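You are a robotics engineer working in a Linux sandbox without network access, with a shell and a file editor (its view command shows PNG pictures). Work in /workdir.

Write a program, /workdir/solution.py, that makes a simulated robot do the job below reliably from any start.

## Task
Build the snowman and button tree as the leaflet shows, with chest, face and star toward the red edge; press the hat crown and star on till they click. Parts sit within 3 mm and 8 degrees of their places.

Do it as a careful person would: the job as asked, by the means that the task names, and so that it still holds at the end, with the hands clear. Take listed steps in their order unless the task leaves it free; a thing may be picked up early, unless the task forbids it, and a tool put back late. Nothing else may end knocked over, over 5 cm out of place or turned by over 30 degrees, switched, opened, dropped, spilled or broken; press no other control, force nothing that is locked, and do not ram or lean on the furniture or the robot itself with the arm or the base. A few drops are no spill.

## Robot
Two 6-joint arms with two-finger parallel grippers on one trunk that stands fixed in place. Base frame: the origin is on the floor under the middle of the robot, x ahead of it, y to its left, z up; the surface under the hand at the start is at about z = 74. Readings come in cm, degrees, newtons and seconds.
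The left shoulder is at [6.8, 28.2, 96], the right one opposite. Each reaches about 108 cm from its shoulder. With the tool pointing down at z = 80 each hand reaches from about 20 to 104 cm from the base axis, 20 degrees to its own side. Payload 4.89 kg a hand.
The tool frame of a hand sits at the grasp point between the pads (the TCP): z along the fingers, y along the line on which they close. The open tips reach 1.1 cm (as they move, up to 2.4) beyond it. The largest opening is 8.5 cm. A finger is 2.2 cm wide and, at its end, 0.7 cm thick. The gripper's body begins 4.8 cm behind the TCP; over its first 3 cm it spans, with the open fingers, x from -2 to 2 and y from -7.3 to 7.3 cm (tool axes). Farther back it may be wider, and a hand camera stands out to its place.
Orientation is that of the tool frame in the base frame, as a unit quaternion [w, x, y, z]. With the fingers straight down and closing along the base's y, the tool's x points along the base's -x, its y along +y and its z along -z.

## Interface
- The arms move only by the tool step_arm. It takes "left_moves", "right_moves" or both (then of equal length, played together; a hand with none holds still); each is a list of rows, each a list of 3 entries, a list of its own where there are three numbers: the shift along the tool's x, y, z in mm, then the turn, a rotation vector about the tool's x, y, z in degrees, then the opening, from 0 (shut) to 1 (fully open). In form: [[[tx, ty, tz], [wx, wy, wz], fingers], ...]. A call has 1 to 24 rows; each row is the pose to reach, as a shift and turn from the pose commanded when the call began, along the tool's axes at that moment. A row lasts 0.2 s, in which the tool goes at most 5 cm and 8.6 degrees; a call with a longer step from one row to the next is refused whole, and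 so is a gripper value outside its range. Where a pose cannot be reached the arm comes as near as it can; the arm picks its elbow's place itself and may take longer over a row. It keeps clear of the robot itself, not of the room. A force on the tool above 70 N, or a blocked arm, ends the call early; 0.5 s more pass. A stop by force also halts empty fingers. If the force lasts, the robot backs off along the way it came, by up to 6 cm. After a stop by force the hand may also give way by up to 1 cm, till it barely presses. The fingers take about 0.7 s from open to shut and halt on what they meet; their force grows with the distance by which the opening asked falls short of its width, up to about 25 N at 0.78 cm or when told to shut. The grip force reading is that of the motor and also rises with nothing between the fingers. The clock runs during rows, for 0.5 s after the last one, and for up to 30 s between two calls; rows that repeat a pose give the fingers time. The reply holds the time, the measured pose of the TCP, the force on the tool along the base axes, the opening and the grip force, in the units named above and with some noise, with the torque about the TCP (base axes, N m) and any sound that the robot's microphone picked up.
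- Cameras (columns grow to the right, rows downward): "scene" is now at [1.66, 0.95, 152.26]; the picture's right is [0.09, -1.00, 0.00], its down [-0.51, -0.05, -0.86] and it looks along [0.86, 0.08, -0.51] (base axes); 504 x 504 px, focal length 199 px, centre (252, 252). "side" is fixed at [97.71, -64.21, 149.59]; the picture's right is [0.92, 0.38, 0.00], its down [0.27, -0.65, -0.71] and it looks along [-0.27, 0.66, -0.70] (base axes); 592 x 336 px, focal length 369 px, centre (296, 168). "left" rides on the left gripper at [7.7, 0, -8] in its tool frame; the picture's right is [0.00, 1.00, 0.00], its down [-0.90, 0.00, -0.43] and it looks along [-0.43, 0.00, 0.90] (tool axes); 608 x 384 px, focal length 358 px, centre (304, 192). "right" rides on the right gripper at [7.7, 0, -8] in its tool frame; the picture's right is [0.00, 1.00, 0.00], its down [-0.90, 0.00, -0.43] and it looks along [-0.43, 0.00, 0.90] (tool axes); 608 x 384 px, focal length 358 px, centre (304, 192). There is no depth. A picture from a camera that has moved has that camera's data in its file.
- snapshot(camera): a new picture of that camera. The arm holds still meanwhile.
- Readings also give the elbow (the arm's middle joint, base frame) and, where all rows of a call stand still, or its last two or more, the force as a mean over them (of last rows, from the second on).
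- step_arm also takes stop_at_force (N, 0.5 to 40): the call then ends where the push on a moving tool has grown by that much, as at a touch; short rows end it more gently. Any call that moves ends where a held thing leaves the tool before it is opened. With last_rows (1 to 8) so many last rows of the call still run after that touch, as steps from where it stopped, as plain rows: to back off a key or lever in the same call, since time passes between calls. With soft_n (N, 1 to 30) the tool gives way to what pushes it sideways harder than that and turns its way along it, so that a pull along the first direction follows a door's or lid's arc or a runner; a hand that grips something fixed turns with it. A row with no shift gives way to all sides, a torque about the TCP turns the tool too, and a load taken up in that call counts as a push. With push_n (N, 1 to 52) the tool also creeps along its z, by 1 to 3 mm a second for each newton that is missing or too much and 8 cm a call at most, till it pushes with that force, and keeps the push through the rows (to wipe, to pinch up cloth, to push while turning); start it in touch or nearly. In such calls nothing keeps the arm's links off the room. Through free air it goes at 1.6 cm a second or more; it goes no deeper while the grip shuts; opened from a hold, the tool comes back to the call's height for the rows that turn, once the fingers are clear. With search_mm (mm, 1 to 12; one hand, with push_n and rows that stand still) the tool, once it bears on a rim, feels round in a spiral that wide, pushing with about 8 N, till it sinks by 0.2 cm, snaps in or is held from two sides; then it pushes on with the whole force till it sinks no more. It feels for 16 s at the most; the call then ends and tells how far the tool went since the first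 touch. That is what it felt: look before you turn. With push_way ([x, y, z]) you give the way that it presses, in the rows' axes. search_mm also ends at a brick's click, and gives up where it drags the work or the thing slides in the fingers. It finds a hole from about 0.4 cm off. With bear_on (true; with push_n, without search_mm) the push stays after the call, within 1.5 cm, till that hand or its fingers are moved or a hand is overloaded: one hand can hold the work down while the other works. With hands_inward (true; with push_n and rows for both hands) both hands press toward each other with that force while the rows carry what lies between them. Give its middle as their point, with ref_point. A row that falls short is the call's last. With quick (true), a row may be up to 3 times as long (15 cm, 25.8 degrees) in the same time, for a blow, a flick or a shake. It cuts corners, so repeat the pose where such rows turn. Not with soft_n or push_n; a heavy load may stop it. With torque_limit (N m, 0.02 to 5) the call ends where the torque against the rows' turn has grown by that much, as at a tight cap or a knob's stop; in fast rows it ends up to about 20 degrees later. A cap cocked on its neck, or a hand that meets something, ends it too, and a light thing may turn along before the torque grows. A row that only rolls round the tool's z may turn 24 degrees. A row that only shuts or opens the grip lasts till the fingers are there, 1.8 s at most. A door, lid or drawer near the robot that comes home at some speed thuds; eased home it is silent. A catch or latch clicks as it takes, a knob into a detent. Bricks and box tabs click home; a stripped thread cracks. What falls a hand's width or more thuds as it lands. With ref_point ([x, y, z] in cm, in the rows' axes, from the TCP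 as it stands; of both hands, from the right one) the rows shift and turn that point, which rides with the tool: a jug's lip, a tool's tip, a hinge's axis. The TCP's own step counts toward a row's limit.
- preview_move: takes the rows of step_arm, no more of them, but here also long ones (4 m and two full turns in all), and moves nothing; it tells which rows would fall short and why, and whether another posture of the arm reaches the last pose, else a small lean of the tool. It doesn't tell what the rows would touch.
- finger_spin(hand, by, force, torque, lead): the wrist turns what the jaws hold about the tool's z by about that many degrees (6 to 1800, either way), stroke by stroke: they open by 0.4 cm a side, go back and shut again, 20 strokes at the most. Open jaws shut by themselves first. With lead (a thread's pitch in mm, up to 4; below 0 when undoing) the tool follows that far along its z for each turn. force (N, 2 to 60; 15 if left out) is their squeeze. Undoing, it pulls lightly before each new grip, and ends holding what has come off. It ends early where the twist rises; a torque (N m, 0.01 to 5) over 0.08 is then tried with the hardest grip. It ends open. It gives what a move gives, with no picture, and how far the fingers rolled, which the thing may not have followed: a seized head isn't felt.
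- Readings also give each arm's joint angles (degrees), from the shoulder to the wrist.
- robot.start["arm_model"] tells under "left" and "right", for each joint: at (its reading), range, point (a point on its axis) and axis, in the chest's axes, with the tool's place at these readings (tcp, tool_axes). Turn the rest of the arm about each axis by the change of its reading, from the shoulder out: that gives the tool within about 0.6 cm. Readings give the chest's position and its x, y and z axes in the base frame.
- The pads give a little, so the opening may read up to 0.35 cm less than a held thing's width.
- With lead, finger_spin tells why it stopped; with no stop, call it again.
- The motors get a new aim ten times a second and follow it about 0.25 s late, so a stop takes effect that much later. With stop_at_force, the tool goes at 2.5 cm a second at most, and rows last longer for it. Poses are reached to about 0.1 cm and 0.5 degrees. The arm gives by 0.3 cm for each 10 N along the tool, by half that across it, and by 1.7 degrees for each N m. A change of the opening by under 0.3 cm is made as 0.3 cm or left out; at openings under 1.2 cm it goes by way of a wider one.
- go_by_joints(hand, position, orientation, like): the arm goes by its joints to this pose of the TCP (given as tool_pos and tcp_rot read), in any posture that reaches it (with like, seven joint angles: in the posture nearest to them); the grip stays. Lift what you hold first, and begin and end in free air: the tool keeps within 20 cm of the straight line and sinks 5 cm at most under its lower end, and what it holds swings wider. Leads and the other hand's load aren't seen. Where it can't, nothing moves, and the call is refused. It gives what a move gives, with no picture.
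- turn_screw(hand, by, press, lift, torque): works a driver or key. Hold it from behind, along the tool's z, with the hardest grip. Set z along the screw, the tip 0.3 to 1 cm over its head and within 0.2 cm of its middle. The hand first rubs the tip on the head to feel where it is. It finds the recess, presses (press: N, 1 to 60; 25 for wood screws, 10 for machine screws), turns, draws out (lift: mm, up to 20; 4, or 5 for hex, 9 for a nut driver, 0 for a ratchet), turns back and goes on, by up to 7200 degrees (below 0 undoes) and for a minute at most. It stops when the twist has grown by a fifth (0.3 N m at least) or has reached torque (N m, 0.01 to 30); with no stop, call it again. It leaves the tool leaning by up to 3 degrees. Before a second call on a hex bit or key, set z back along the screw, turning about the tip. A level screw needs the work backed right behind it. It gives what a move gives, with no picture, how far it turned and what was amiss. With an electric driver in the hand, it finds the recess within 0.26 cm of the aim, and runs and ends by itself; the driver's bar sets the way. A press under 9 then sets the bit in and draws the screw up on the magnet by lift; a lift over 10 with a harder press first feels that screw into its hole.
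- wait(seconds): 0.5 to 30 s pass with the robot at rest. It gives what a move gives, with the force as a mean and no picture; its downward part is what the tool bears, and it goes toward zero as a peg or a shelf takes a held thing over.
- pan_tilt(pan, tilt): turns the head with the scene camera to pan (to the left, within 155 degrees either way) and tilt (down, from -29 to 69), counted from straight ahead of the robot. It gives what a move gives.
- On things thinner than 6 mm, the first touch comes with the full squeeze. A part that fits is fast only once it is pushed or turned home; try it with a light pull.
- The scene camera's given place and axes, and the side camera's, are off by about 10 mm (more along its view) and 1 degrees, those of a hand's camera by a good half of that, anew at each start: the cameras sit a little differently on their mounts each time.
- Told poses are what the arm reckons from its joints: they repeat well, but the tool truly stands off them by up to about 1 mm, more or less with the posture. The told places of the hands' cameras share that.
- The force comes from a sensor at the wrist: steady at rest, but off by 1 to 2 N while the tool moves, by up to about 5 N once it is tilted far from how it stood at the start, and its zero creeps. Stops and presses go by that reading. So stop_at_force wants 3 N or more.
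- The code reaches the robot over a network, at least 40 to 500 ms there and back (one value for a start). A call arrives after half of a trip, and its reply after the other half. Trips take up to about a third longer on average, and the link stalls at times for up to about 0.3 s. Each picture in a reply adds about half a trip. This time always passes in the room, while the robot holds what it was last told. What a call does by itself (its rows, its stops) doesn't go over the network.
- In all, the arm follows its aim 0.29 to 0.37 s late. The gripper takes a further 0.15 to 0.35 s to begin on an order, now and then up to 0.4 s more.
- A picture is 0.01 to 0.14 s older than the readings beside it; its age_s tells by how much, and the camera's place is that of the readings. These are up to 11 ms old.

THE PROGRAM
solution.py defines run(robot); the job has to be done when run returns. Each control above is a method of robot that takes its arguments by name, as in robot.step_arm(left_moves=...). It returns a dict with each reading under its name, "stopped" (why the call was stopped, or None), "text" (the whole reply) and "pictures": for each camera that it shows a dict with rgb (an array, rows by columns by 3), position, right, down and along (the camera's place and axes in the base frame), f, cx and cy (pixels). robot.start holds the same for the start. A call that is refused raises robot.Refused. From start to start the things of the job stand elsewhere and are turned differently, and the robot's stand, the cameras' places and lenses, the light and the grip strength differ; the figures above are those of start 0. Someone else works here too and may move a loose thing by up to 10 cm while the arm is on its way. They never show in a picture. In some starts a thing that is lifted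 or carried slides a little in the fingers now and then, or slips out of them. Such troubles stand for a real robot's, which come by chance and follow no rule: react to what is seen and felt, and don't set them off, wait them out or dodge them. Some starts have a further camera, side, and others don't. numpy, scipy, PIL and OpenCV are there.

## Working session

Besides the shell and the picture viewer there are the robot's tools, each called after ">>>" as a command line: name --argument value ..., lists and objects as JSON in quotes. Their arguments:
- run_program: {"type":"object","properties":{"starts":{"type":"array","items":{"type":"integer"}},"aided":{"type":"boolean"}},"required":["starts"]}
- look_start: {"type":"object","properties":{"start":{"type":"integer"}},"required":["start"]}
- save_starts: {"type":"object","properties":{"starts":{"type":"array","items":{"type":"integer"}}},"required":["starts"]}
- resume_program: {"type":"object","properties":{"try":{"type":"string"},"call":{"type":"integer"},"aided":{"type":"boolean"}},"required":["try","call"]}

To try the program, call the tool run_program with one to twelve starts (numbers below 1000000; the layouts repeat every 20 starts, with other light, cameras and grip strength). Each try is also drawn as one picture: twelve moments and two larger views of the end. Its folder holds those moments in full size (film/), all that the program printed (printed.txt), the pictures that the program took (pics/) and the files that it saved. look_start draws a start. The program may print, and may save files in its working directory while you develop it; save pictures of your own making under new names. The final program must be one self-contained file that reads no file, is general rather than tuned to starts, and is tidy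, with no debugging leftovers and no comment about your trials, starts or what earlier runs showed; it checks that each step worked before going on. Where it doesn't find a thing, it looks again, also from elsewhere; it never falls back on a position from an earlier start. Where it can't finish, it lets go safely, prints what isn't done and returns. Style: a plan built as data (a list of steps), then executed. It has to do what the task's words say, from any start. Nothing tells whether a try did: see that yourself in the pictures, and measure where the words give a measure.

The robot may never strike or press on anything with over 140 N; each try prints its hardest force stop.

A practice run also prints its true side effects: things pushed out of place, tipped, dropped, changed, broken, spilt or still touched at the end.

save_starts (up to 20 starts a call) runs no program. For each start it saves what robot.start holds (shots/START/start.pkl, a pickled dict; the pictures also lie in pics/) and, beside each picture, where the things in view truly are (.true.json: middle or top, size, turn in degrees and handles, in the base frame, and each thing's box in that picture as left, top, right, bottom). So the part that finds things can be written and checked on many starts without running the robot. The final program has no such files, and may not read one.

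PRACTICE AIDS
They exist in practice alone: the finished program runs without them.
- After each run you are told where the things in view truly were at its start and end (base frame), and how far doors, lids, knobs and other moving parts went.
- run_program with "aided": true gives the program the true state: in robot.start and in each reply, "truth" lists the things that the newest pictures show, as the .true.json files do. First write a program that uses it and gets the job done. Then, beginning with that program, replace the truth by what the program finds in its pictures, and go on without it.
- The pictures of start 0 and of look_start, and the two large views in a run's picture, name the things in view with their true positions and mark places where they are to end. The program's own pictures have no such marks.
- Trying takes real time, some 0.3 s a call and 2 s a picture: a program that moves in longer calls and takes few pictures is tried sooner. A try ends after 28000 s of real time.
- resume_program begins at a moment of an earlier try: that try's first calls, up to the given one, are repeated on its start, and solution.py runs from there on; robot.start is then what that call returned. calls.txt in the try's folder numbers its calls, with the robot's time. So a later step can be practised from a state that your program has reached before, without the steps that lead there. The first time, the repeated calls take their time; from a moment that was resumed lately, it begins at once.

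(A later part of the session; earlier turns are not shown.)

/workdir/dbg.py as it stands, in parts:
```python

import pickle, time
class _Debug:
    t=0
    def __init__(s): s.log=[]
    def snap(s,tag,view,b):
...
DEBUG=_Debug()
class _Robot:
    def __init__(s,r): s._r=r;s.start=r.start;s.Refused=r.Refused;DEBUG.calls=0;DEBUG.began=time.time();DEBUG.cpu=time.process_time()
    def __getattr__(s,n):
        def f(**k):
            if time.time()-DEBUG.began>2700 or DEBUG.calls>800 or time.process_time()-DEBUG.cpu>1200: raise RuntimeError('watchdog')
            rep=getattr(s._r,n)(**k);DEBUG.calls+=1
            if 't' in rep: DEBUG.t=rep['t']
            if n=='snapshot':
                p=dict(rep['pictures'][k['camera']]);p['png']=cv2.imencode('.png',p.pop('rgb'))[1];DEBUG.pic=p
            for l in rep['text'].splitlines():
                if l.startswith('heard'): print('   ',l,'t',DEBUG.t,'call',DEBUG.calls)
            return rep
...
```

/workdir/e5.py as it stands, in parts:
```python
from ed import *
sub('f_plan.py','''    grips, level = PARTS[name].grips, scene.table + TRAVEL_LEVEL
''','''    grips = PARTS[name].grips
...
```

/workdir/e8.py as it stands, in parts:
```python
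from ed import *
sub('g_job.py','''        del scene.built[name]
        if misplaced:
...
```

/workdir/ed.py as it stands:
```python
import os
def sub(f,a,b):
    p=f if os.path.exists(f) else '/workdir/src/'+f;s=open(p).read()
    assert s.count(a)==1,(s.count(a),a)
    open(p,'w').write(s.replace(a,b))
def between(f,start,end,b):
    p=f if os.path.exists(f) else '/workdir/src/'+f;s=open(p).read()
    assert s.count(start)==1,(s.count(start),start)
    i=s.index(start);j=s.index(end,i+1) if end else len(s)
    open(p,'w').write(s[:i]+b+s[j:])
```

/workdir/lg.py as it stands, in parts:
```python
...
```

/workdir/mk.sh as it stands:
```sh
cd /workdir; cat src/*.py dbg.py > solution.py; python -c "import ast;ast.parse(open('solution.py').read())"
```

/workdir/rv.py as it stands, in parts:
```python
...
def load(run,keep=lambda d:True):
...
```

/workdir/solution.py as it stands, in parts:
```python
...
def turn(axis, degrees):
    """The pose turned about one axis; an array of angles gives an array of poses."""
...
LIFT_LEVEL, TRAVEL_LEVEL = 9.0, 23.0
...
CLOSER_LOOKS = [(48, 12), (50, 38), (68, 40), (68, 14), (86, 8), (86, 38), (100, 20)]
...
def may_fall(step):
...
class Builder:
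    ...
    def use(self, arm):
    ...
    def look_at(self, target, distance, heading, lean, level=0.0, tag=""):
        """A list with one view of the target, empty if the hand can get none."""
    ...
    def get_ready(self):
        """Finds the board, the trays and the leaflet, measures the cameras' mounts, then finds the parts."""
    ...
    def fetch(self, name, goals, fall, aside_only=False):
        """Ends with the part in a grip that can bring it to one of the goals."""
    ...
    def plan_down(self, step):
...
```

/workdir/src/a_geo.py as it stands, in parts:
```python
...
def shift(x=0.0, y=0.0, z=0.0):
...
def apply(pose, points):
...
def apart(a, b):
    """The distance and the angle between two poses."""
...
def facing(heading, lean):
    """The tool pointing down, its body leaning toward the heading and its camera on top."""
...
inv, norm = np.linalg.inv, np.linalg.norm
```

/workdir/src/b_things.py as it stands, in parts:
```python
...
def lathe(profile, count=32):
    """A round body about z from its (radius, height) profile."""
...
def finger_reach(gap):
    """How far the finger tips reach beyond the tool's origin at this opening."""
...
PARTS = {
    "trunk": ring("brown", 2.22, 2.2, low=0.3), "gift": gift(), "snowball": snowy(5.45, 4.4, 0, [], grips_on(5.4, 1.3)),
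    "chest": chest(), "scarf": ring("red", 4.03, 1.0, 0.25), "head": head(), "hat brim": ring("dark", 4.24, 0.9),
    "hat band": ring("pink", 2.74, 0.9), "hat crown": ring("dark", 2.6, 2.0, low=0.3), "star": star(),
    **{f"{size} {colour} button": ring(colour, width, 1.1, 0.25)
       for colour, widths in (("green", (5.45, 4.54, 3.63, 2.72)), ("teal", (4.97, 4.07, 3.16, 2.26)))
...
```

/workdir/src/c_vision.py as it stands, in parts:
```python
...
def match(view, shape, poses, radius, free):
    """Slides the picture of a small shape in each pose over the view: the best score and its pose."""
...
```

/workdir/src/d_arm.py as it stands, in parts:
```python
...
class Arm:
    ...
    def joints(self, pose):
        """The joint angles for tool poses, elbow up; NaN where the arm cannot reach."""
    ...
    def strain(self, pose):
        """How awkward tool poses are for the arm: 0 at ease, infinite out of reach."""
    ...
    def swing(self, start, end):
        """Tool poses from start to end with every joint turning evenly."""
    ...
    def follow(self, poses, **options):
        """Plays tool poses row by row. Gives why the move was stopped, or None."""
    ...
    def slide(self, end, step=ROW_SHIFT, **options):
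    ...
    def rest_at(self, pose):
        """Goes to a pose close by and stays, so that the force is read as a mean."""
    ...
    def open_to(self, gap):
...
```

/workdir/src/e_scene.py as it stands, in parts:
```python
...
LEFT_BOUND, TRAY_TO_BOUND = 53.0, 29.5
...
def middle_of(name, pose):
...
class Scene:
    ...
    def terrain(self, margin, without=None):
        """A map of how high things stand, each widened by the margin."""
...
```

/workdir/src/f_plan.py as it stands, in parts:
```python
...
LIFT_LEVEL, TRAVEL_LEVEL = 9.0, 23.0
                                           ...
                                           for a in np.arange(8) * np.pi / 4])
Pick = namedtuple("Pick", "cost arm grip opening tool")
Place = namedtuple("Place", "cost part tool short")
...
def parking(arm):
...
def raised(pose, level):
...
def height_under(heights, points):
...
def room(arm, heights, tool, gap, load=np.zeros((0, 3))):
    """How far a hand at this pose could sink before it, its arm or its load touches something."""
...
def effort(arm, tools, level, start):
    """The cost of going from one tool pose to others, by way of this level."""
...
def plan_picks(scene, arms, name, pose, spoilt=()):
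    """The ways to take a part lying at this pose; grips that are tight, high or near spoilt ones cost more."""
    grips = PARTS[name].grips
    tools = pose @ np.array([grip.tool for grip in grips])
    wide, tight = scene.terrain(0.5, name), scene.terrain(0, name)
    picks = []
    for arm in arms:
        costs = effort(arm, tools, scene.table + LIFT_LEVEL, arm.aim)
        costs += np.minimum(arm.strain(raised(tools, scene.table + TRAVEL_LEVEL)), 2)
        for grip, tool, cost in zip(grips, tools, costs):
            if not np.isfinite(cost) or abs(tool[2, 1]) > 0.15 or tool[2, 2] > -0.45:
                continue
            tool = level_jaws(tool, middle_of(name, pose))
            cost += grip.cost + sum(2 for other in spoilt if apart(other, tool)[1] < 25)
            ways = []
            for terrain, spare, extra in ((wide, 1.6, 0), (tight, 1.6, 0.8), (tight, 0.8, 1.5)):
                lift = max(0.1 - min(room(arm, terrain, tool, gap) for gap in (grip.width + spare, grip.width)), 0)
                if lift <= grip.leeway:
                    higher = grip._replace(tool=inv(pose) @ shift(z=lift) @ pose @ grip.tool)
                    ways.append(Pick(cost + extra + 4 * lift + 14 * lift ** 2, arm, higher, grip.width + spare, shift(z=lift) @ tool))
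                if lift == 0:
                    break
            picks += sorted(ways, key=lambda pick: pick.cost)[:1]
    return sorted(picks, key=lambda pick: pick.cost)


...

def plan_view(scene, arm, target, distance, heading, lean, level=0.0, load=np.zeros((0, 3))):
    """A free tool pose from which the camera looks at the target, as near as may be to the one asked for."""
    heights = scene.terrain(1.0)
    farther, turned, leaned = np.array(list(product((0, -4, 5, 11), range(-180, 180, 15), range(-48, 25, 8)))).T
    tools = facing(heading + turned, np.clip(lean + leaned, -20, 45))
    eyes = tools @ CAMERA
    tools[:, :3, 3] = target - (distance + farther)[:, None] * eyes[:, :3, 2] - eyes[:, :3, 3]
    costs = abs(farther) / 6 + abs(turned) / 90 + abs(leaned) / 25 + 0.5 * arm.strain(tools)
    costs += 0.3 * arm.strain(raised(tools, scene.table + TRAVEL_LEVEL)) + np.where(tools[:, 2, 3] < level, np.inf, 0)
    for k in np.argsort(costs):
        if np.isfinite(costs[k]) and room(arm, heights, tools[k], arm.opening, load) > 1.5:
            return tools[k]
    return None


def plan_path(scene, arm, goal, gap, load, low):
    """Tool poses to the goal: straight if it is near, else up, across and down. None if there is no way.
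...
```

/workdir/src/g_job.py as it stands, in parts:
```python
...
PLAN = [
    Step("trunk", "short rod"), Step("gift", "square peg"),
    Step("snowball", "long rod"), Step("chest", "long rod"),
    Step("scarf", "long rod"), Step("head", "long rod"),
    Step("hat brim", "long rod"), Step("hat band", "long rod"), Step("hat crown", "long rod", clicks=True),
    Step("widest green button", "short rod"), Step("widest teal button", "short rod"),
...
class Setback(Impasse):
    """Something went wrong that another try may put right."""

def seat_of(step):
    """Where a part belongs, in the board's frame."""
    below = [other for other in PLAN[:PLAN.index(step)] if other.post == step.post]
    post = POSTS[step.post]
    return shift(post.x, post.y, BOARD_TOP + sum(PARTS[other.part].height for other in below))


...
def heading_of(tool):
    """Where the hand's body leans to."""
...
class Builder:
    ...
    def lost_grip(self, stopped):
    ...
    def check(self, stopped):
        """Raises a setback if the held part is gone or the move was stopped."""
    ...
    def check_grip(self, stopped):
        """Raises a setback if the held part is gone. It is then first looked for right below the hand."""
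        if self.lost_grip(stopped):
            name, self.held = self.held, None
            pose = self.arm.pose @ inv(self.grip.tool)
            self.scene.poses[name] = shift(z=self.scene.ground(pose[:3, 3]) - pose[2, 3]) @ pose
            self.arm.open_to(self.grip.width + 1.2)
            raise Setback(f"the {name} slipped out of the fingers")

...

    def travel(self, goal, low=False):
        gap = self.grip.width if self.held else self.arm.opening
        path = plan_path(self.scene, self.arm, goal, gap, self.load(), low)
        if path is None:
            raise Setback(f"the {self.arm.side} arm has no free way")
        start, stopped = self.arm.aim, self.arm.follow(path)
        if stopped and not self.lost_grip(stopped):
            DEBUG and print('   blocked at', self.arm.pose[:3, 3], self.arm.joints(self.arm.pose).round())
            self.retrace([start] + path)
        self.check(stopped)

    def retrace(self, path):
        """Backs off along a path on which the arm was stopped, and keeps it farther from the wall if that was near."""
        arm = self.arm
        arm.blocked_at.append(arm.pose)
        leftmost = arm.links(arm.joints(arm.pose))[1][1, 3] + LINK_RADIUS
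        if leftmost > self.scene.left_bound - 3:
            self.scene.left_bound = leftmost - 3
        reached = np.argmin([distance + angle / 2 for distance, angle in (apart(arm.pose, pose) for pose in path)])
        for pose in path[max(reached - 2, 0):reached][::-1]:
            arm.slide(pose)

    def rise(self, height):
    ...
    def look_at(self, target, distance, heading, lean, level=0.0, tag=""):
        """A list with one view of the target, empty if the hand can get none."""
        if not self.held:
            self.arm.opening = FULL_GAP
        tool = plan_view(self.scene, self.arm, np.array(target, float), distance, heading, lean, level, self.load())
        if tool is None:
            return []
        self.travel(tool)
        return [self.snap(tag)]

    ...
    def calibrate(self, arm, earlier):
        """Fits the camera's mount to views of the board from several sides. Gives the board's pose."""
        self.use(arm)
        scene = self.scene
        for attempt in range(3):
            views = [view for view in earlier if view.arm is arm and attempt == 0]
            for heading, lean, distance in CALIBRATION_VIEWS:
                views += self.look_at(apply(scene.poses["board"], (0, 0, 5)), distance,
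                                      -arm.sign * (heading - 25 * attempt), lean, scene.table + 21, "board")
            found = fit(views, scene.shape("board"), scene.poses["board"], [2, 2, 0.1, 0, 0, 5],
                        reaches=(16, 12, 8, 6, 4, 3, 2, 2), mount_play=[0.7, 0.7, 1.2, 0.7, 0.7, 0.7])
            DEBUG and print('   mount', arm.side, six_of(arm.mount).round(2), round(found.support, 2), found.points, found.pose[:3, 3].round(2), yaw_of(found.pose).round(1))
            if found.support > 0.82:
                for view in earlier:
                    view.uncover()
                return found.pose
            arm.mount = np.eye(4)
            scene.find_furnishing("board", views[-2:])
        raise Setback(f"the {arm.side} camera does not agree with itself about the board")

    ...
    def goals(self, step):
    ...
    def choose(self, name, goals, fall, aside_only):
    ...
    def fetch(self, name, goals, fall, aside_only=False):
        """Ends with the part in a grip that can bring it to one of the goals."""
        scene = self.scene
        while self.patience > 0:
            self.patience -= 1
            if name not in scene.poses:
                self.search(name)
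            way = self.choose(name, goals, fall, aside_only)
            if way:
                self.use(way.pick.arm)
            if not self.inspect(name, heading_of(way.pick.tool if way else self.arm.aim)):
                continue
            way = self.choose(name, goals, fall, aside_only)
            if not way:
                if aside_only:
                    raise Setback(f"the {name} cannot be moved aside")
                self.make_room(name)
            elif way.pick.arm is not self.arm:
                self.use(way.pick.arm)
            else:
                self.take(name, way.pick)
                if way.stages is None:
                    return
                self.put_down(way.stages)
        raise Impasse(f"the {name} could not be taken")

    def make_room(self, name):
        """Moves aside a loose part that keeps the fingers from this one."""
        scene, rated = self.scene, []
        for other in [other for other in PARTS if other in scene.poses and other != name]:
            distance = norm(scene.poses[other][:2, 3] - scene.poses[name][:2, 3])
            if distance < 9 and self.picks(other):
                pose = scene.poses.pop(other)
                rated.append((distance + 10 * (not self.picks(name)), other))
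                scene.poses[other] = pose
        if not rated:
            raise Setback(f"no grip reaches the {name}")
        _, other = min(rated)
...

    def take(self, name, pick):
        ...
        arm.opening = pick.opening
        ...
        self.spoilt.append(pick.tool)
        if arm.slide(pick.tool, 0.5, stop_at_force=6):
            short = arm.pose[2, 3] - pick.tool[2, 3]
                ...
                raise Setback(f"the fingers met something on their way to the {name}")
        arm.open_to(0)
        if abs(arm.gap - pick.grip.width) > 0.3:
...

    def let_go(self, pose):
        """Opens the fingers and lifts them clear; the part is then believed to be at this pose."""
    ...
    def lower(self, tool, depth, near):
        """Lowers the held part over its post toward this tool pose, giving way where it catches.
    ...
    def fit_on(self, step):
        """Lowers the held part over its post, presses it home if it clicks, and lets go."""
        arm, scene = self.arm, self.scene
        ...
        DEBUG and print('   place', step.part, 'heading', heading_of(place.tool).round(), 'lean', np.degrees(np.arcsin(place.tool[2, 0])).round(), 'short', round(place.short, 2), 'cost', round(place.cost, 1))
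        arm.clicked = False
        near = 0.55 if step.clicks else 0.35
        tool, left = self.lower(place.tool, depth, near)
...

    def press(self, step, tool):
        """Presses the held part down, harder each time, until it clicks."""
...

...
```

View /workdir/v/a.png

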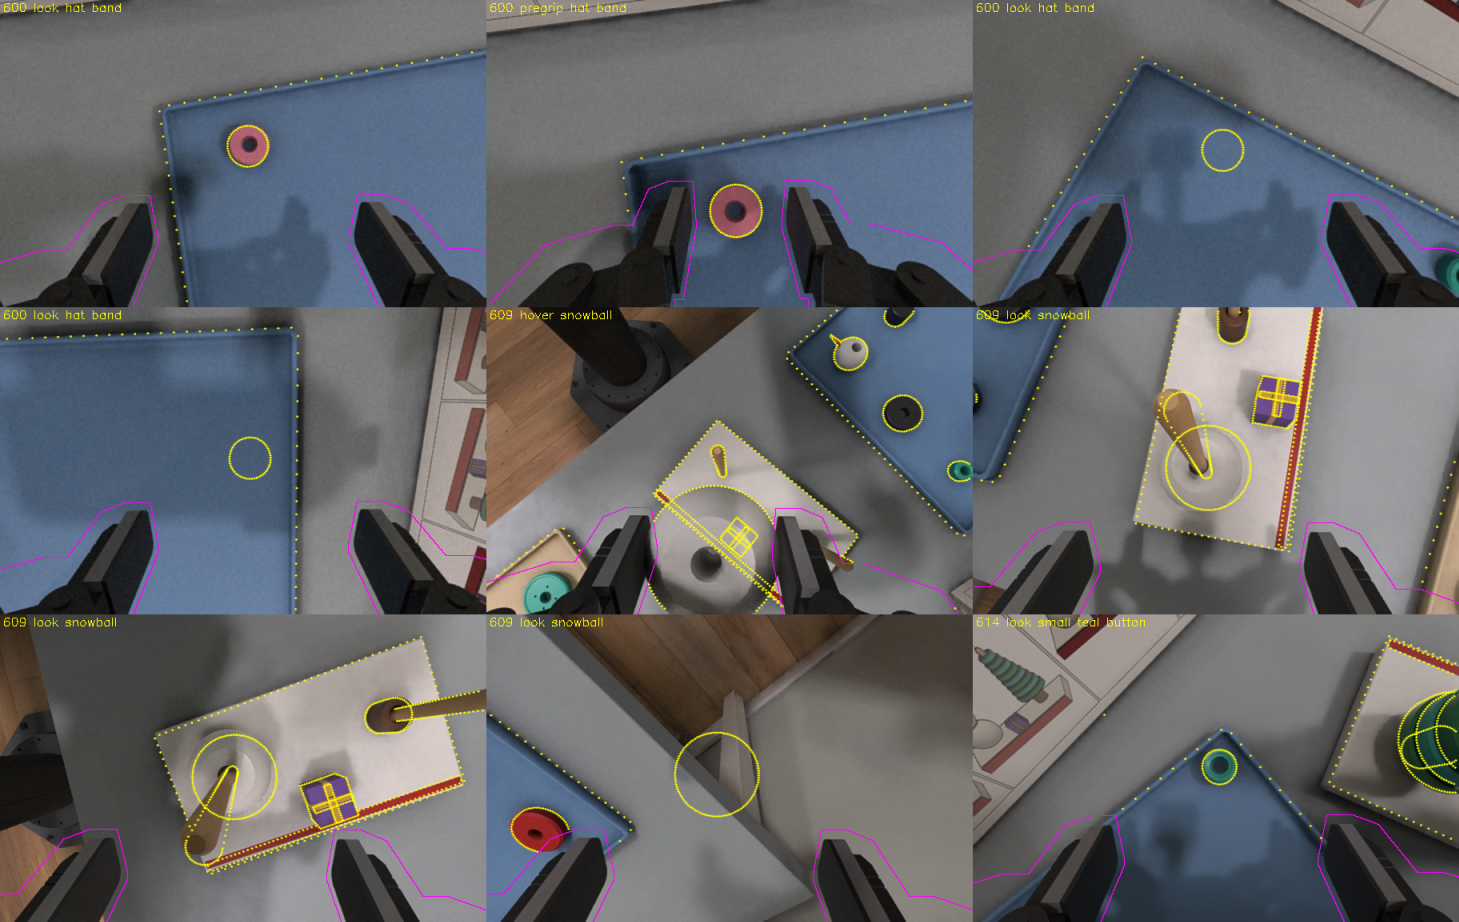

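```bash
cd /workdir && cat x_drag.py x_pinch.py; ls runs | tail -32 | head -22 | tr '\n' ' '; python lg.py 021_start414 "small teal" 700; python lg.py 024_start614 "small teal" 300;  python lg.py 024_start619 "small teal" 700; python lg.py 024_start606 head 900; python lg.py 024_start603 "medium green" 700
```

```text
def run(robot):
    b=Builder(robot);b.get_ready();s=b.scene
    b.use(b.arms[0]);arm=b.arm
    for name,near,way,dz in (("star",(92.9,-22.7),(3,1),0.1),("star",None,(0,3),0.2),("medium teal button",None,(0,-2),0.1),("small green button",None,(-2,0),0.2),("trunk",None,(-2,0),0.1)):
        if near: s.poses[name]=shift(*near,74)
        b.inspect(name,0);b.inspect(name,0)
        pose=s.poses[name]
        c=apply(pose,(0,0,2.86)) if name=="star" else middle_of(name,pose)
        top=s.ground(c)+(1.5 if name=="star" else PARTS[name].height)
        tool=shift(c[0],c[1],top+finger_reach(0))@facing(-90,0)
        arm.opening=0
        b.travel(shift(z=2)@tool);arm.rest_at(arm.aim);f0=arm.force
        st=arm.slide(shift(z=-.6)@tool,.3,stop_at_force=3)
        print(name,'touch',bool(st),arm.pose[2,3]-tool[2,3],arm.gap)
        arm.rest_at(shift(z=-dz)@arm.aim);print('force',arm.force-f0)
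        st=arm.slide(shift(*way)@arm.aim,.6);print('dragged',st,arm.force-f0)
        b.snap('drag');b.rise(4)
        s.poses[name]=shift(*way)@pose
        b.inspect(name,0)
        print(name,'moved',(s.poses[name]-pose)[:3,3],yaw_of(s.poses[name])-yaw_of(pose),'asked',way)

def run(robot):
    b=Builder(robot);b.get_ready();s=b.scene
    b.use(b.arms[0]);arm=b.arm;name="star"
    s.poses[name]=shift(92.9,-22.7,74)
    for w,j in ((1.8,0),(4.5,0),(4.5,3),(4.5,6),(1.8,0),(4.96,1)):
        if name not in s.poses: b.search(name,arm.pose[:3,3])
        b.inspect(name,0);b.inspect(name,0)
        picks=[p for p in b.picks(name) if p.grip.width==w and p.arm is arm]
        print(w,len(picks))
        if not picks: continue
        pick=picks[min(j,len(picks)-1)]
        try:
            b.take(name,pick)
            b.rise(8);b.snap("held star");print('gap',arm.gap)
            b.set_aside()
        except Setback as e: print(e)
021_start411 021_start412 021_start413 021_start414 021_start416 021_start417 021_start418 022_start413 023_start500 023_start501 023_start502 023_start503 023_start504 023_start505 023_start507 023_start510 023_start511 023_start513 023_start517 023_start518 024_start600 024_start601 # small teal button 619.7 sight .69 [67.94 12.42 74.42] 0 0 [-.08 .02 0] | sight .92 [67.89 12.49 74.42] 0 0 [-.13 .09 0] | take left cost 3.6 h -220 l 42 2.29 3.09 | pregrip .93 60 [.07 -.05 0] | gap 2.24 [-.8 2.1 -1.6] | in hand .96 45 [-.12 0 0 0 0 0] .98 46 [-.06 -.01 -.6 0 0 0] | tb 1 174 [.13 -.1 -.01] | tip .9 10 [.06 0] | place h -226 l 42 short 0 cost .1 | down False left .03 of 2.5 [1.51 -1.03 1.8] lag [-.03 -.06] | tb 1 228 [.06 -.01 -.01] | verify .71 35 [-.02 -.03 -.08 0 0 0] | 
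# small teal button 588.8 sight .92 [67.9 12.49 74.47] 0 0 [.04 -.06 0] | small teal button: no grip reaches the small teal button; trying again | sight .92 [67.9 12.49 74.47] 0 0 [0 0 0] | small teal button: no grip reaches the small teal button; trying again | sight .88 [67.89 12.48 74.46] 0 0 [-.01 0 0] | small teal butto
# small teal button 604.4 sight .92 [77.84 15.03 74.49] 0 0 [.11 -.06 .01] | take right cost .4 h -100 l 33 2.26 3.86 | pregrip 1 56 [-.04 -.04 .01] | stopped: fell short [77.82 14.6 83.27] [-.3 -1.6 -.9] 3.85 | small teal button: the right arm fell short; trying again | sight .92 [77.76 15.03 74.49] 0 0 [-.08 .01 0] | take left cost 0 h 70 l 33 2.26 3.86 | pregrip 1 65 [.04 .06 .01] | gap 2.24 [1.2 -1.3 -.2] | in hand 1 50 [.01 .02 0 0 0 0] 1 50 [.01 .02 0 0 0 0] | tb 1 217 [.06 .13 -.32] | tip 1 9 [-.01 -.03] | place h 71 l 33 short 0 cost .1 | down False left .04 of 2.5 [.09 .03 .5] lag [-.01 .03] | tb .98 158 [-.05 .01 -.03] | verify .93 37 [.02 -.05 .11 0 0 0] | 
# head 272.4 sight .94 [50.3 21.34 74.4] -89.8 0 [-.04 -.12 0] | take left cost .2 h -12 l 33 3.6 5.2 | pregrip .93 103 [.04 0 .01] | gap 3.53 [-.3 2 1.4] | in hand .74 140 [.06 -.05 0 0 0 -.72] .75 140 [.06 -.04 0 0 0 -.7] | tb .99 265 [-.01 -.01 .04] | tip 1 11 [.02 .01] | head: the cannot be placed in this grip; trying again | head: the cannot be placed in this grip; trying again | put down [51.5 23.2 74.4] 60 0 0 | sight .93 [51.61 23.11 74.41] 60 0 [.1 -.05 0] | take left cost .2 h -222 l 33 3.6 5.2 | pregrip .91 103 [-.04 0 0] | gap 3.53 [-1 -.9 -.9] | in hand .72 140 [-.01 -.02 0 0 0 -.13] .73 140 [-.01 -.02 0 0 0 -.11] | tb .98 264 [-.02 -.02 0] | tip 1 11 [.01 .01] | place h -220 l 33 short 0 cost .1 | down False left .1 of 6.1 [.48 -.9 .4] lag [.02 -.02] | tb 1 285 [-.01 .03 -.01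] | verify .91 66 [.05 -.06 .12 0 0 -.12] | 
# medium green button 518.8 sight .95 [94.65 -9.11 74.01] 0 0 [-.08 -.03 .01] | take right cost .1 h -200 l 33 3.63 5.23 | pregrip 1 93 [-.03 .04 .01] | medium green button: the fingers shut to 0 cm instead of on the medium green button; trying again | sight .95 [94.71 -9.1 74.01] 0 0 [.06 .01 0] | take right cost 0 h -120 l 33 3.63 5.23 | pregrip 1 93 [-.06 -.07 .02] | gap 3.6 [-2.8 1.9 .3] | in hand 1 76 [0 .01 0 0 0 0] 1 76 [0 .01 0 0 0 0] | tb .99 200 [.05 .04 .07] | tip 1 10 [0 -.01] | place h -77 l 33 short 0 cost .1 | down False left .08 of 5.8 [-.21 -.47 1.3] lag [-.03 -.03] | tb .99 247 [.03 -.06 -.07] | verify .91 54 [-.05 .04 .1 0 0 0] | 
```

```bash
cd /workdir && grep -l "dragged" runs/*/dbg.txt runs/*/printed.txt; grep -h "touch\|force\|dragged\|moved" $(grep -l "dragged" runs/*/dbg.txt) | grep -v unmoved | cut -c1-140; sed -n 252,264p runs/024_start603/calls.txt;  sed -n 294,301p runs/024_start619/calls.txt
cat > t47.py <<'E'
from rv import *
L=load('024_start609');d=L[-1];s=d['scene'];b=Builder(fr);b.scene=s;a=b.arm=b.arms[1];a.aim=d['view'].tool;b.arms[0].aim=parking(b.arms[0])
s.left_bound=max(s.poses["blue tray"][1, 3] + TRAY_TO_BOUND, LEFT_BOUND)
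print(s.poses['snowball'][:3,3],a.aim[:3,3],heading_of(a.aim),a.joints(a.aim),a.strain(a.aim),[room(a,s.terrain(m),a.aim,8.5) for m in (0,1,1.5)])
g=parking(a)
print(plan_path(s,a,g,8.5,np.zeros((0,3)),False) is None)
for level in (23,37):
    ends=[raised(p,74+level) for p in (a.aim,g)];print([round(room(a,s.terrain(1.5),p,8.5)) for p in [ends[0]]+a.swing(*ends)])
E
python t47.py
```

```text
runs/016_start310/dbg.txt
runs/016_start310/printed.txt
star touch True 0.2419607818923879 0.0
force [-1.3  0.   2. ]
dragged None [-1.  -1.3  7.7]
star moved [-0.67  1.07  0.05] 17.95249801400074 asked (3, 1)
star touch True 0.3419607818923964 0.0
force [ 0.1 -0.6  0.2]
dragged None [ 0.  -1.2  2.1]
star moved [ 0.72  0.94 -0.03] -5.0768447817408635 asked (0, 3)
medium teal button touch True 0.09196078189239643 0.0
force [ 0.7 -1.4  2.3]
dragged None [0.8 0.1 2. ]
medium teal button moved [-0.01 -1.95  0.  ] 0.0 asked (0, -2)
small green button touch True 0.0719607818924004 0.0
force [-0.6 -0.9  4.8]
dragged None [1.2 0.2 4. ]
small green button moved [-1.69 -0.06  0.  ] 0.0 asked (-2, 0)
trunk touch True 0.10196078189238733 0.0
force [-0.4 -1.   3. ]
dragged None [ 0.2 -0.7  7.2]
trunk moved [-0.13 -0.06  0.  ] 0.0 asked (-2, 0)
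252 518.8 s step_arm
253 518.9 s snapshot
254 522.7 s step_arm
255 523.0 s snapshot
256 524.9 s step_arm
257 525.0 s snapshot
258 527.0 s step_arm
259 529.1 s step_arm
260 531.7 s step_arm
261 533.0 s step_arm
262 538.9 s step_arm
263 544.5 s step_arm
264 544.6 s snapshot
294 604.6 s snapshot
295 609.0 s step_arm
296 609.2 s snapshot
297 611.7 s step_arm
298 611.9 s snapshot
299 614.1 s step_arm
300 615.5 s step_arm
301 621.7 s step_arm
[41.1  40.96 73.97] [40.31 40.23 85.3 ] 230.15685089665735 [-18.43  -7.27 145.5  141.26  92.08  31.66] 0.0 [np.float64(10.139806885343845), np.float64(10.0000500670116), np.float64(5.742426948188523)]
False
[17, 19, 21, 22, 28, 30, 31, 33]
[31, 32, 36, 36, 36, 36, 36, 36]
```

```bash
cd /workdir && python - <<'E'
from ed import *
# paths: a look that cannot be reached is left out
between('g_job.py','    def travel(self','    def retrace','''    def path_to(self, goal, low=False):
        gap = self.grip.width if self.held else self.arm.opening
        return plan_path(self.scene, self.arm, goal, gap, self.load(), low)

    def travel(self, goal, low=False):
        path = self.path_to(goal, low)
        if path is None:
            raise Setback(f"the {self.arm.side} arm has no free way")
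        self.go_along(path)

    def go_along(self, path):
        start, stopped = self.arm.aim, self.arm.follow(path)
        if stopped and not self.lost_grip(stopped):
            DEBUG and print('   blocked at', self.arm.pose[:3, 3], self.arm.joints(self.arm.pose).round())
            self.retrace([start] + path)
        self.check(stopped)

''')
sub('g_job.py','''        if tool is None:
            return []
        self.travel(tool)
''','''        path = tool is not None and self.path_to(tool)
        if not path:
            return []
        self.go_along(path)
''')
# slips
sub('g_job.py','''def seat_of''','''class Slip(Setback):
    """The held part has left the fingers."""


def seat_of''')
sub('g_job.py','raise Setback(f"the {name} slipped out of the fingers")','raise Slip(f"the {name} slipped out of the fingers")')
between('g_job.py','        arm.clicked = False\n','    def press','''        try:
            self.bring_home(step, place.tool, depth)
        except Slip:
            if step.clicks and not arm.clicked:
                raise
            print(f"The {step.part} slipped out of the fingers over its post.")
            self.rise(PARTS[step.part].height + 1.5)
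        else:
            self.let_go(place.part)
        del scene.poses[step.part]
        scene.built[step.part] = inv(scene.poses["board"]) @ place.part

    def bring_home(self, step, tool, depth):
        """Moves the held part down its post, and presses it on if it clicks."""
        arm, near = self.arm, 0.55 if step.clicks else 0.35
        arm.clicked = False
        tool, left = self.lower(tool, depth, near)
        if left > max(near, depth - 2) and not arm.clicked:
            DEBUG and self.snap("stuck " + step.part)
            self.check(arm.slide(shift(z=depth + 1.2) @ tool))
            raise Setback(f"the {step.part} stuck {left:.1f} cm above its place")
        if step.clicks:
            self.press(step, shift(z=max(left - 0.2, 0)) @ tool)

''')
sub('g_job.py','"""Lowers the held part over its post, presses it home if it clicks, and lets go."""','"""Puts the held part on its post and lets go. A part that slips there may still drop into place."""')
between('g_job.py','        if arm.slide(pick.tool, 0.5','        arm.open_to(0)','''        touched = arm.slide(pick.tool, 0.5, stop_at_force=6)
        if apart(arm.pose, pick.tool)[0] > 0.25:
            DEBUG and print('   off', touched, (arm.pose - pick.tool)[:3, 3])
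            self.rise(6)
            raise Setback(f"the fingers did not get down to the {name}")
        if touched:
            self.rise(0.2)
''')
# dragging
sub('f_plan.py','def plan_view(','''def plan_drag(scene, arm, name):
    """How the shut finger tips can drag a flat part into the open: their pose on its top and their way. Or None."""
    pose, heights = scene.poses[name], scene.terrain(0, name)
    points = np.vstack([apply(pose, piece.points) for piece in PARTS[name].shape])
    centre, ground, top = middle_of(name, pose), points[:, 2].min(), points[:, 2].max()
    foot, around = centre + 0.85 * (points - centre), centre + lathe([(r, 0) for r in np.arange(1, 5.5, 0.3)])
    ways = [way for way in lathe([(3, 0)], 24)
            if all(np.all(abs(height_under(heights, foot + way * share) - ground) < 0.2) for share in (0.4, 0.7, 1))]
    if top - ground > 1.9 or not ways:
        return None
    way = min(ways, key=lambda way: np.mean(height_under(heights, around + way) > ground + 0.2))
    tools = shift(*centre[:2], top + finger_reach(0)) @ facing(np.arange(0, 360, 30), 0)
    costs = effort(arm, tools, scene.table + LIFT_LEVEL, arm.aim)
    for k in np.argsort(costs):
        if np.isfinite(costs[k]) and all(room(arm, heights, shift(*way * share) @ tools[k], 0) > 0 for share in (0, 1)):
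            return tools[k], way
    return None


def plan_view(''')
between('g_job.py','''            way = self.choose(name, goals, fall, aside_only)
            if not way:''','            elif way.pick.arm is not','''            way = self.choose(name, goals, fall, aside_only)
            if (not way or way.pick.cramped) and not dragged and self.drag(name):
                dragged = True
            elif not way:
                if aside_only:
                    raise Setback(f"the {name} cannot be moved aside")
                self.make_room(name)
''')
sub('g_job.py','''        scene = self.scene
        while self.patience''','''        scene, dragged = self.scene, False
        while self.patience''')
sub('g_job.py','    def make_room(','''    def drag(self, name):
        """Drags a flat part away from what keeps the fingers from it. Tells whether there was a way."""
        arm, scene = self.arm, self.scene
        plan = plan_drag(scene, arm, name)
        if plan is None:
            return False
        tool, way = plan
        DEBUG and print('   drag', name, way, heading_of(tool))
        arm.opening = 0
        self.travel(shift(z=2) @ tool)
        if arm.slide(shift(z=-0.4) @ tool, 0.3, stop_at_force=3):
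            arm.rest_at(shift(z=-0.1) @ arm.aim)
            arm.slide(shift(*way) @ arm.aim, 0.6)
            scene.poses[name] = shift(*way) @ scene.poses[name]
        self.rise(4)
        return True

    def make_room(''')
sub('f_plan.py','Pick = namedtuple("Pick", "cost arm grip opening tool")','Pick = namedtuple("Pick", "cost arm grip opening tool cramped")')
sub('f_plan.py','''                    ways.append(Pick(cost + extra + 4 * lift + 14 * lift ** 2, arm, higher, grip.width + spare, shift(z=lift) @ tool))
''','''                    tightness = extra + 4 * lift + 14 * lift ** 2
                    ways.append(Pick(cost + tightness, arm, higher, grip.width + spare, shift(z=lift) @ tool,
                                     cramped=tightness > 1.4 and not PARTS[name].period))
''')
sub('f_plan.py','''            if not np.isfinite(cost) or abs(tool[2, 1])''','''            if not np.isfinite(cost) or abs(tool[2, 1])''')
sub('dbg.py',"            if n=='snapshot':","""            if n=='step_arm':
                q='left' if 'left_moves' in k else 'right'
                print_calls(DEBUG.calls,rep['t'],q,len(k[q+'_moves']),np.round(k[q+'_moves'][-1][0]).tolist(),round(k[q+'_moves'][-1][2],2),rep[q+'_tool_pos'],rep[q+'_finger_gap'],rep[q+'_wrist_force'],rep[q+'_joint angles'],[l for l in rep['text'].splitlines() if not re.match(r'(left|right)_|t:|chest|head',l)],file=DEBUG.f,flush=True)
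            if n=='snapshot':""")
sub('dbg.py',"DEBUG.calls=0;","DEBUG.calls=0;DEBUG.f=open('moves.txt','w');")
sub('dbg.py',"import pickle, time\n","import pickle, time\nprint_calls=print\n")
E
sh mk.sh; cat > t48.py <<'E'
from rv import *
for run in ('024_start614','021_start414','024_start612','024_start606'):
    d=load(run,lambda d:'look small teal' in d['tag'])[-1];s=d['scene'];b=Builder(fr);b.scene=s;a=b.arm=b.arms[d['side']=='left'];a.aim=d['view'].tool;o=b.arms[d['side']!='left'];o.aim=parking(o)
    n='small teal button';w=b.choose(n,b.goals(PLAN[-2]),3,False);p=plan_drag(s,a,n)
    print(run,a.side,w and (w.cost,w.pick.cramped),p and (p[0][:3,3],heading_of(p[0]),p[1]))
    s.poses[n]=shift(*p[1])@s.poses[n];w=b.choose(n,b.goals(PLAN[-2]),3,False);print(w.cost,w.pick.cramped)
E
python t48.py; grep -h "   take" runs/02[134]*/dbg.txt | grep -v star | awk '{for(i=1;i<=NF;i++) if($i=="cost" && $(i+1)>1.3) print}' | cut -c1-90; python - <<'E'
import json,glob
f=sorted(glob.glob('/workdir/shots/0/pics/*scene*.true.json'))[0];T=json.load(open(f));print(type(T));print(str(T)[:900])
E
```

```text
024_start614 right [] (array([67.89, 12.49, 77.93]), np.float64(-30.0), array([-1.5,  2.6,  0. ]))
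0.5016342582594843 False
021_start414 left (np.float64(4.442952586489075), True) (array([68.02, 12.4 , 77.88]), np.float64(-30.0), array([-1.5,  2.6,  0. ]))
0.27967059809412703 False
024_start612 left (np.float64(2.550531281914623), True) (array([64.84, 12.48, 77.98]), np.float64(270.0), array([-2.12,  2.12,  0.  ]))
0.12390331138641919 False
024_start606 right (np.float64(3.2652643154672107), True) (array([72.45, 19.67, 77.87]), np.float64(-30.0), array([-2.12,  2.12,  0.  ]))
0.8982995676008634 False
   take small teal button left cost 2.7 heading -210.0 lean 33.0 2.29 3.09
   take small teal button right cost 2.3 heading -240.0 lean 33.0 2.29 3.09
   take medium green button right cost 1.8 heading -10.0 lean 33.0 3.66 5.26
   take small teal button left cost 3.6 heading -220.0 lean 42.0 2.29 3.09
   take small teal button left cost 2.0 heading -240.0 lean 42.0 2.26 3.0599999999999996
   take trunk right cost 1.7 heading -170.0 lean 52.0 2.22 3.8200000000000003
   take trunk right cost 2.0 heading -60.0 lean 52.0 2.22 3.8200000000000003
   take trunk right cost 1.6 heading -20.0 lean 52.0 2.22 3.8200000000000003
   take trunk right cost 2.1 heading 0.0 lean 33.0 2.22 3.8200000000000003
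   take trunk right cost 2.1 heading 30.0 lean 33.0 2.22 3.8200000000000003
   take trunk right cost 2.1 heading 60.0 lean 33.0 2.22 3.8200000000000003
   take trunk right cost 2.1 heading -240.0 lean 33.0 2.22 3.8200000000000003
   take trunk right cost 2.1 heading -210.0 lean 33.0 2.22 3.8200000000000003
   take trunk right cost 2.1 heading -40.0 lean 33.0 2.22 3.8200000000000003
   take trunk right cost 2.1 heading -80.0 lean 33.0 2.22 3.8200000000000003
   take trunk right cost 2.1 heading -110.0 lean 33.0 2.22 3.8200000000000003
   take trunk right cost 2.1 heading -150.0 lean 33.0 2.22 3.8200000000000003
   take trunk right cost 3.7 heading -170.0 lean 52.0 2.22 3.8200000000000003
   take trunk right cost 2.9 heading 90.0 lean 22.0 2.22 3.8200000000000003
   take trunk right cost 3.6 heading -20.0 lean 52.0 2.22 3.8200000000000003
   take trunk right cost 3.6 heading -60.0 lean 52.0 2.22 3.8200000000000003
   take trunk right cost 4.1 heading -40.0 lean 33.0 2.22 3.8200000000000003
   take trunk right cost 4.1 heading 0.0 lean 33.0 2.22 3.8200000000000003
   take trunk right cost 4.1 heading 30.0 lean 33.0 2.22 3.8200000000000003
   take trunk right cost 4.1 heading 60.0 lean 33.0 2.22 3.8200000000000003
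   take trunk right cost 4.1 heading -240.0 lean 33.0 2.22 3.8200000000000003
   take trunk right cost 4.1 heading -210.0 lean 33.0 2.22 3.8200000000000003
   take trunk right cost 4.1 heading -80.0 lean 33.0 2.22 3.8200000000000003
   take trunk right cost 4.1 heading -110.0 lean 33.0 2.22 3.8200000000000003
   take trunk right cost 4.1 heading -150.0 lean 33.0 2.22 3.8200000000000003
   take trunk right cost 4.2 heading -130.0 lean 52.0 2.22 3.8200000000000003
   take trunk right cost 5.7 heading -170.0 lean 52.0 2.22 3.8200000000000003
   take trunk right cost 4.9 heading 90.0 lean 22.0 2.22 3.8200000000000003
   take trunk right cost 5.6 heading -20.0 lean 52.0 2.22 3.8200000000000003
   take trunk right cost 5.6 heading -60.0 lean 52.0 2.22 3.8200000000000003
   take trunk right cost 6.1 heading -40.0 lean 33.0 2.22 3.8200000000000003
   take trunk right cost 6.1 heading 0.0 lean 33.0 2.22 3.8200000000000003
   take trunk right cost 6.1 heading 30.0 lean 33.0 2.22 3.8200000000000003
   take small teal button left cost 2.4 heading -170.0 lean 33.0 2.26 3.0599999999999996
   take small teal button right cost 3.1 heading -200.0 lean 33.0 2.26 3.0599999999999996
   take small teal button left cost 2.5 heading -250.0 lean 33.0 2.26 3.0599999999999996
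   take medium green button right cost 2.7 heading -220.0 lean 42.0 3.63 5.23
<class 'dict'>
{'time_s': 0.0, 'things': [{'name': 'snow board', 'centre': [82.3, -0.4, 82.6], 'size': [20.0, 11.0, 17.2], 'yaw': -176.0, 'tilt': 0, 'foot_top_z': [74.0, 91.2], 'box': [260, 269, 282, 314]}, {'name': 'large snowball', 'centre': [74.5, 29.8, 76.7], 'size': [5.4, 5.4, 4.4], 'yaw': -90.0, 'tilt': 0, 'foot_top_z': [74.5, 78.9], 'box': [208, 299, 218, 309]}, {'name': 'snowman chest', 'centre': [83.7, 29.8, 76.3], 'size': [8.6, 4.5, 3.7], 'yaw': -90.0, 'tilt': 0, 'foot_top_z': [74.5, 78.2], 'box': [209, 288, 224, 296]}, {'name': 'scarf ring', 'centre': [65.3, 38.3, 75.0], 'size': [4.0, 4.0, 1.0], 'yaw': -90.0, 'tilt': 0, 'foot_top_z': [74.5, 75.5], 'box': [187, 315, 196, 322]}, {'name': 'snowman head', 'centre': [64.6, 21.3, 76.0], 'size': [3.6, 4.9, 3.0], 'yaw': -90.0, 'tilt': 0, 'foot_top_z': [74.5, 77.5], 'box': [221, 316, 229, 325]}, {'name': 'hat brim', 'centre': [74.5, 21.3, 74.9], 'siz
```

```bash
cd /workdir && python - <<'E'
import json,glob
f=sorted(glob.glob('/workdir/shots/0/pics/*scene*.true.json'))[0];T=json.load(open(f));print([t['name'] for t in T['things']])
E
cat > x_drop.py <<'E'

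def run(robot):
    b=Builder(robot);b.get_ready();s=b.scene
    rng=np.random.default_rng(int(abs(robot.start['left_tool_pos'][0])*100))
    CLOSER_LOOKS[:]=[]
    key={'trunk':'trunk','gift':'gift','snowball':'snowball','chest':'chest','scarf':'scarf','head':'head','hat brim':'brim','hat band':'band','hat crown':'crown','star':'star'}
    for step in [PLAN[k] for k in (0,1,3,5,7,8,2,4,6,10,15)]:
        n=step.part;b.spoilt,b.patience=[],3
        print(n,DEBUG.t)
        try:
            b.fetch(n,b.goals(step),may_fall(step))
            start=b.arm.aim;tool=raised(b.plan_down(step).tool,s.table+TRAVEL_LEVEL)
            path=b.path_to(shift(*apply(turn(Z,heading_of(tool)),(5,0,0)))@tool) or b.path_to(tool)
            k=int(rng.integers(2,len(path)+2))
            b.go_along(path[:k]);at=b.arm.aim[:3,3].copy()
            b.held=None;b.arm.open_to(b.grip.width+.7);robot.wait(seconds=3)
            b.rise(max(s.table+26-at[2],.5))
            T=robot.snapshot(camera='scene')['truth'];T=T['things'] if isinstance(T,dict) else T
            w=key.get(n,n.replace(' button',' tree button'))
            t=[t for t in T if w in t['name']]
            print('   DROP',n,'from',at.round(),[(x['centre'],x['yaw'],x['tilt'],x['foot_top_z']) for x in t])
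            if t and t[0]['centre'][2]>70:
                c=np.array(t[0]['centre']);s.poses[n]=shift(c[0],c[1],s.ground(c))
                if t[0]['tilt']>10 or n in('trunk','chest','head','snowball','hat crown','gift'):
                    b.use(b.arms[int(c[1]>0)])
                    for h,l,d in((0,15,42),(-60*b.arm.sign,33,19),(-130*b.arm.sign,12,19)):
                        b.look_at(c,d,h,l,tag=f"drop {n}|{t[0]['centre']}|{t[0]['yaw']}|{t[0]['tilt']}")
        except Impasse as e:
            print('   FAILED',e)
            if b.held: b.held=None;b.arm.open_to(8)
E
cat src/*.py x_drop.py dbg.py > solution.py
```

```text
['snow board', 'large snowball', 'snowman chest', 'scarf ring', 'snowman head', 'hat brim', 'hat band', 'tree trunk', 'widest green tree button', 'widest teal tree button', 'large green tree button', 'large teal tree button', 'medium green tree button', 'medium teal tree button', 'small green tree button', 'small teal tree button']
```

```bash
cd /workdir && python - <<'E'
import json,glob,collections
c=collections.Counter()
for f in glob.glob('/workdir/shots/*/pics/*.true.json'):
    for t in json.load(open(f))['things']: c[t['name']]+=1
print(c)
from ed import *
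sub('x_drop.py',"            if t and t[0]['centre'][2]>70:","""            if not t:
                for h,l,d in((0,15,45),(-100*b.arm.sign,20,32)): b.look_at((at[0],at[1],74),d,h,l,tag=f"drop {n}|?")
            elif t[0]['centre'][2]>70:""")
E
cat src/*.py x_drop.py dbg.py > solution.py
```

```text
Counter({'snow board': 80, 'large snowball': 80, 'snowman chest': 80, 'scarf ring': 80, 'snowman head': 80, 'hat brim': 80, 'hat band': 80, 'tree trunk': 80, 'widest green tree button': 80, 'widest teal tree button': 80, 'large green tree button': 80, 'large teal tree button': 80, 'medium green tree button': 80, 'medium teal tree button': 80, 'small green tree button': 80, 'small teal tree button': 80})
```

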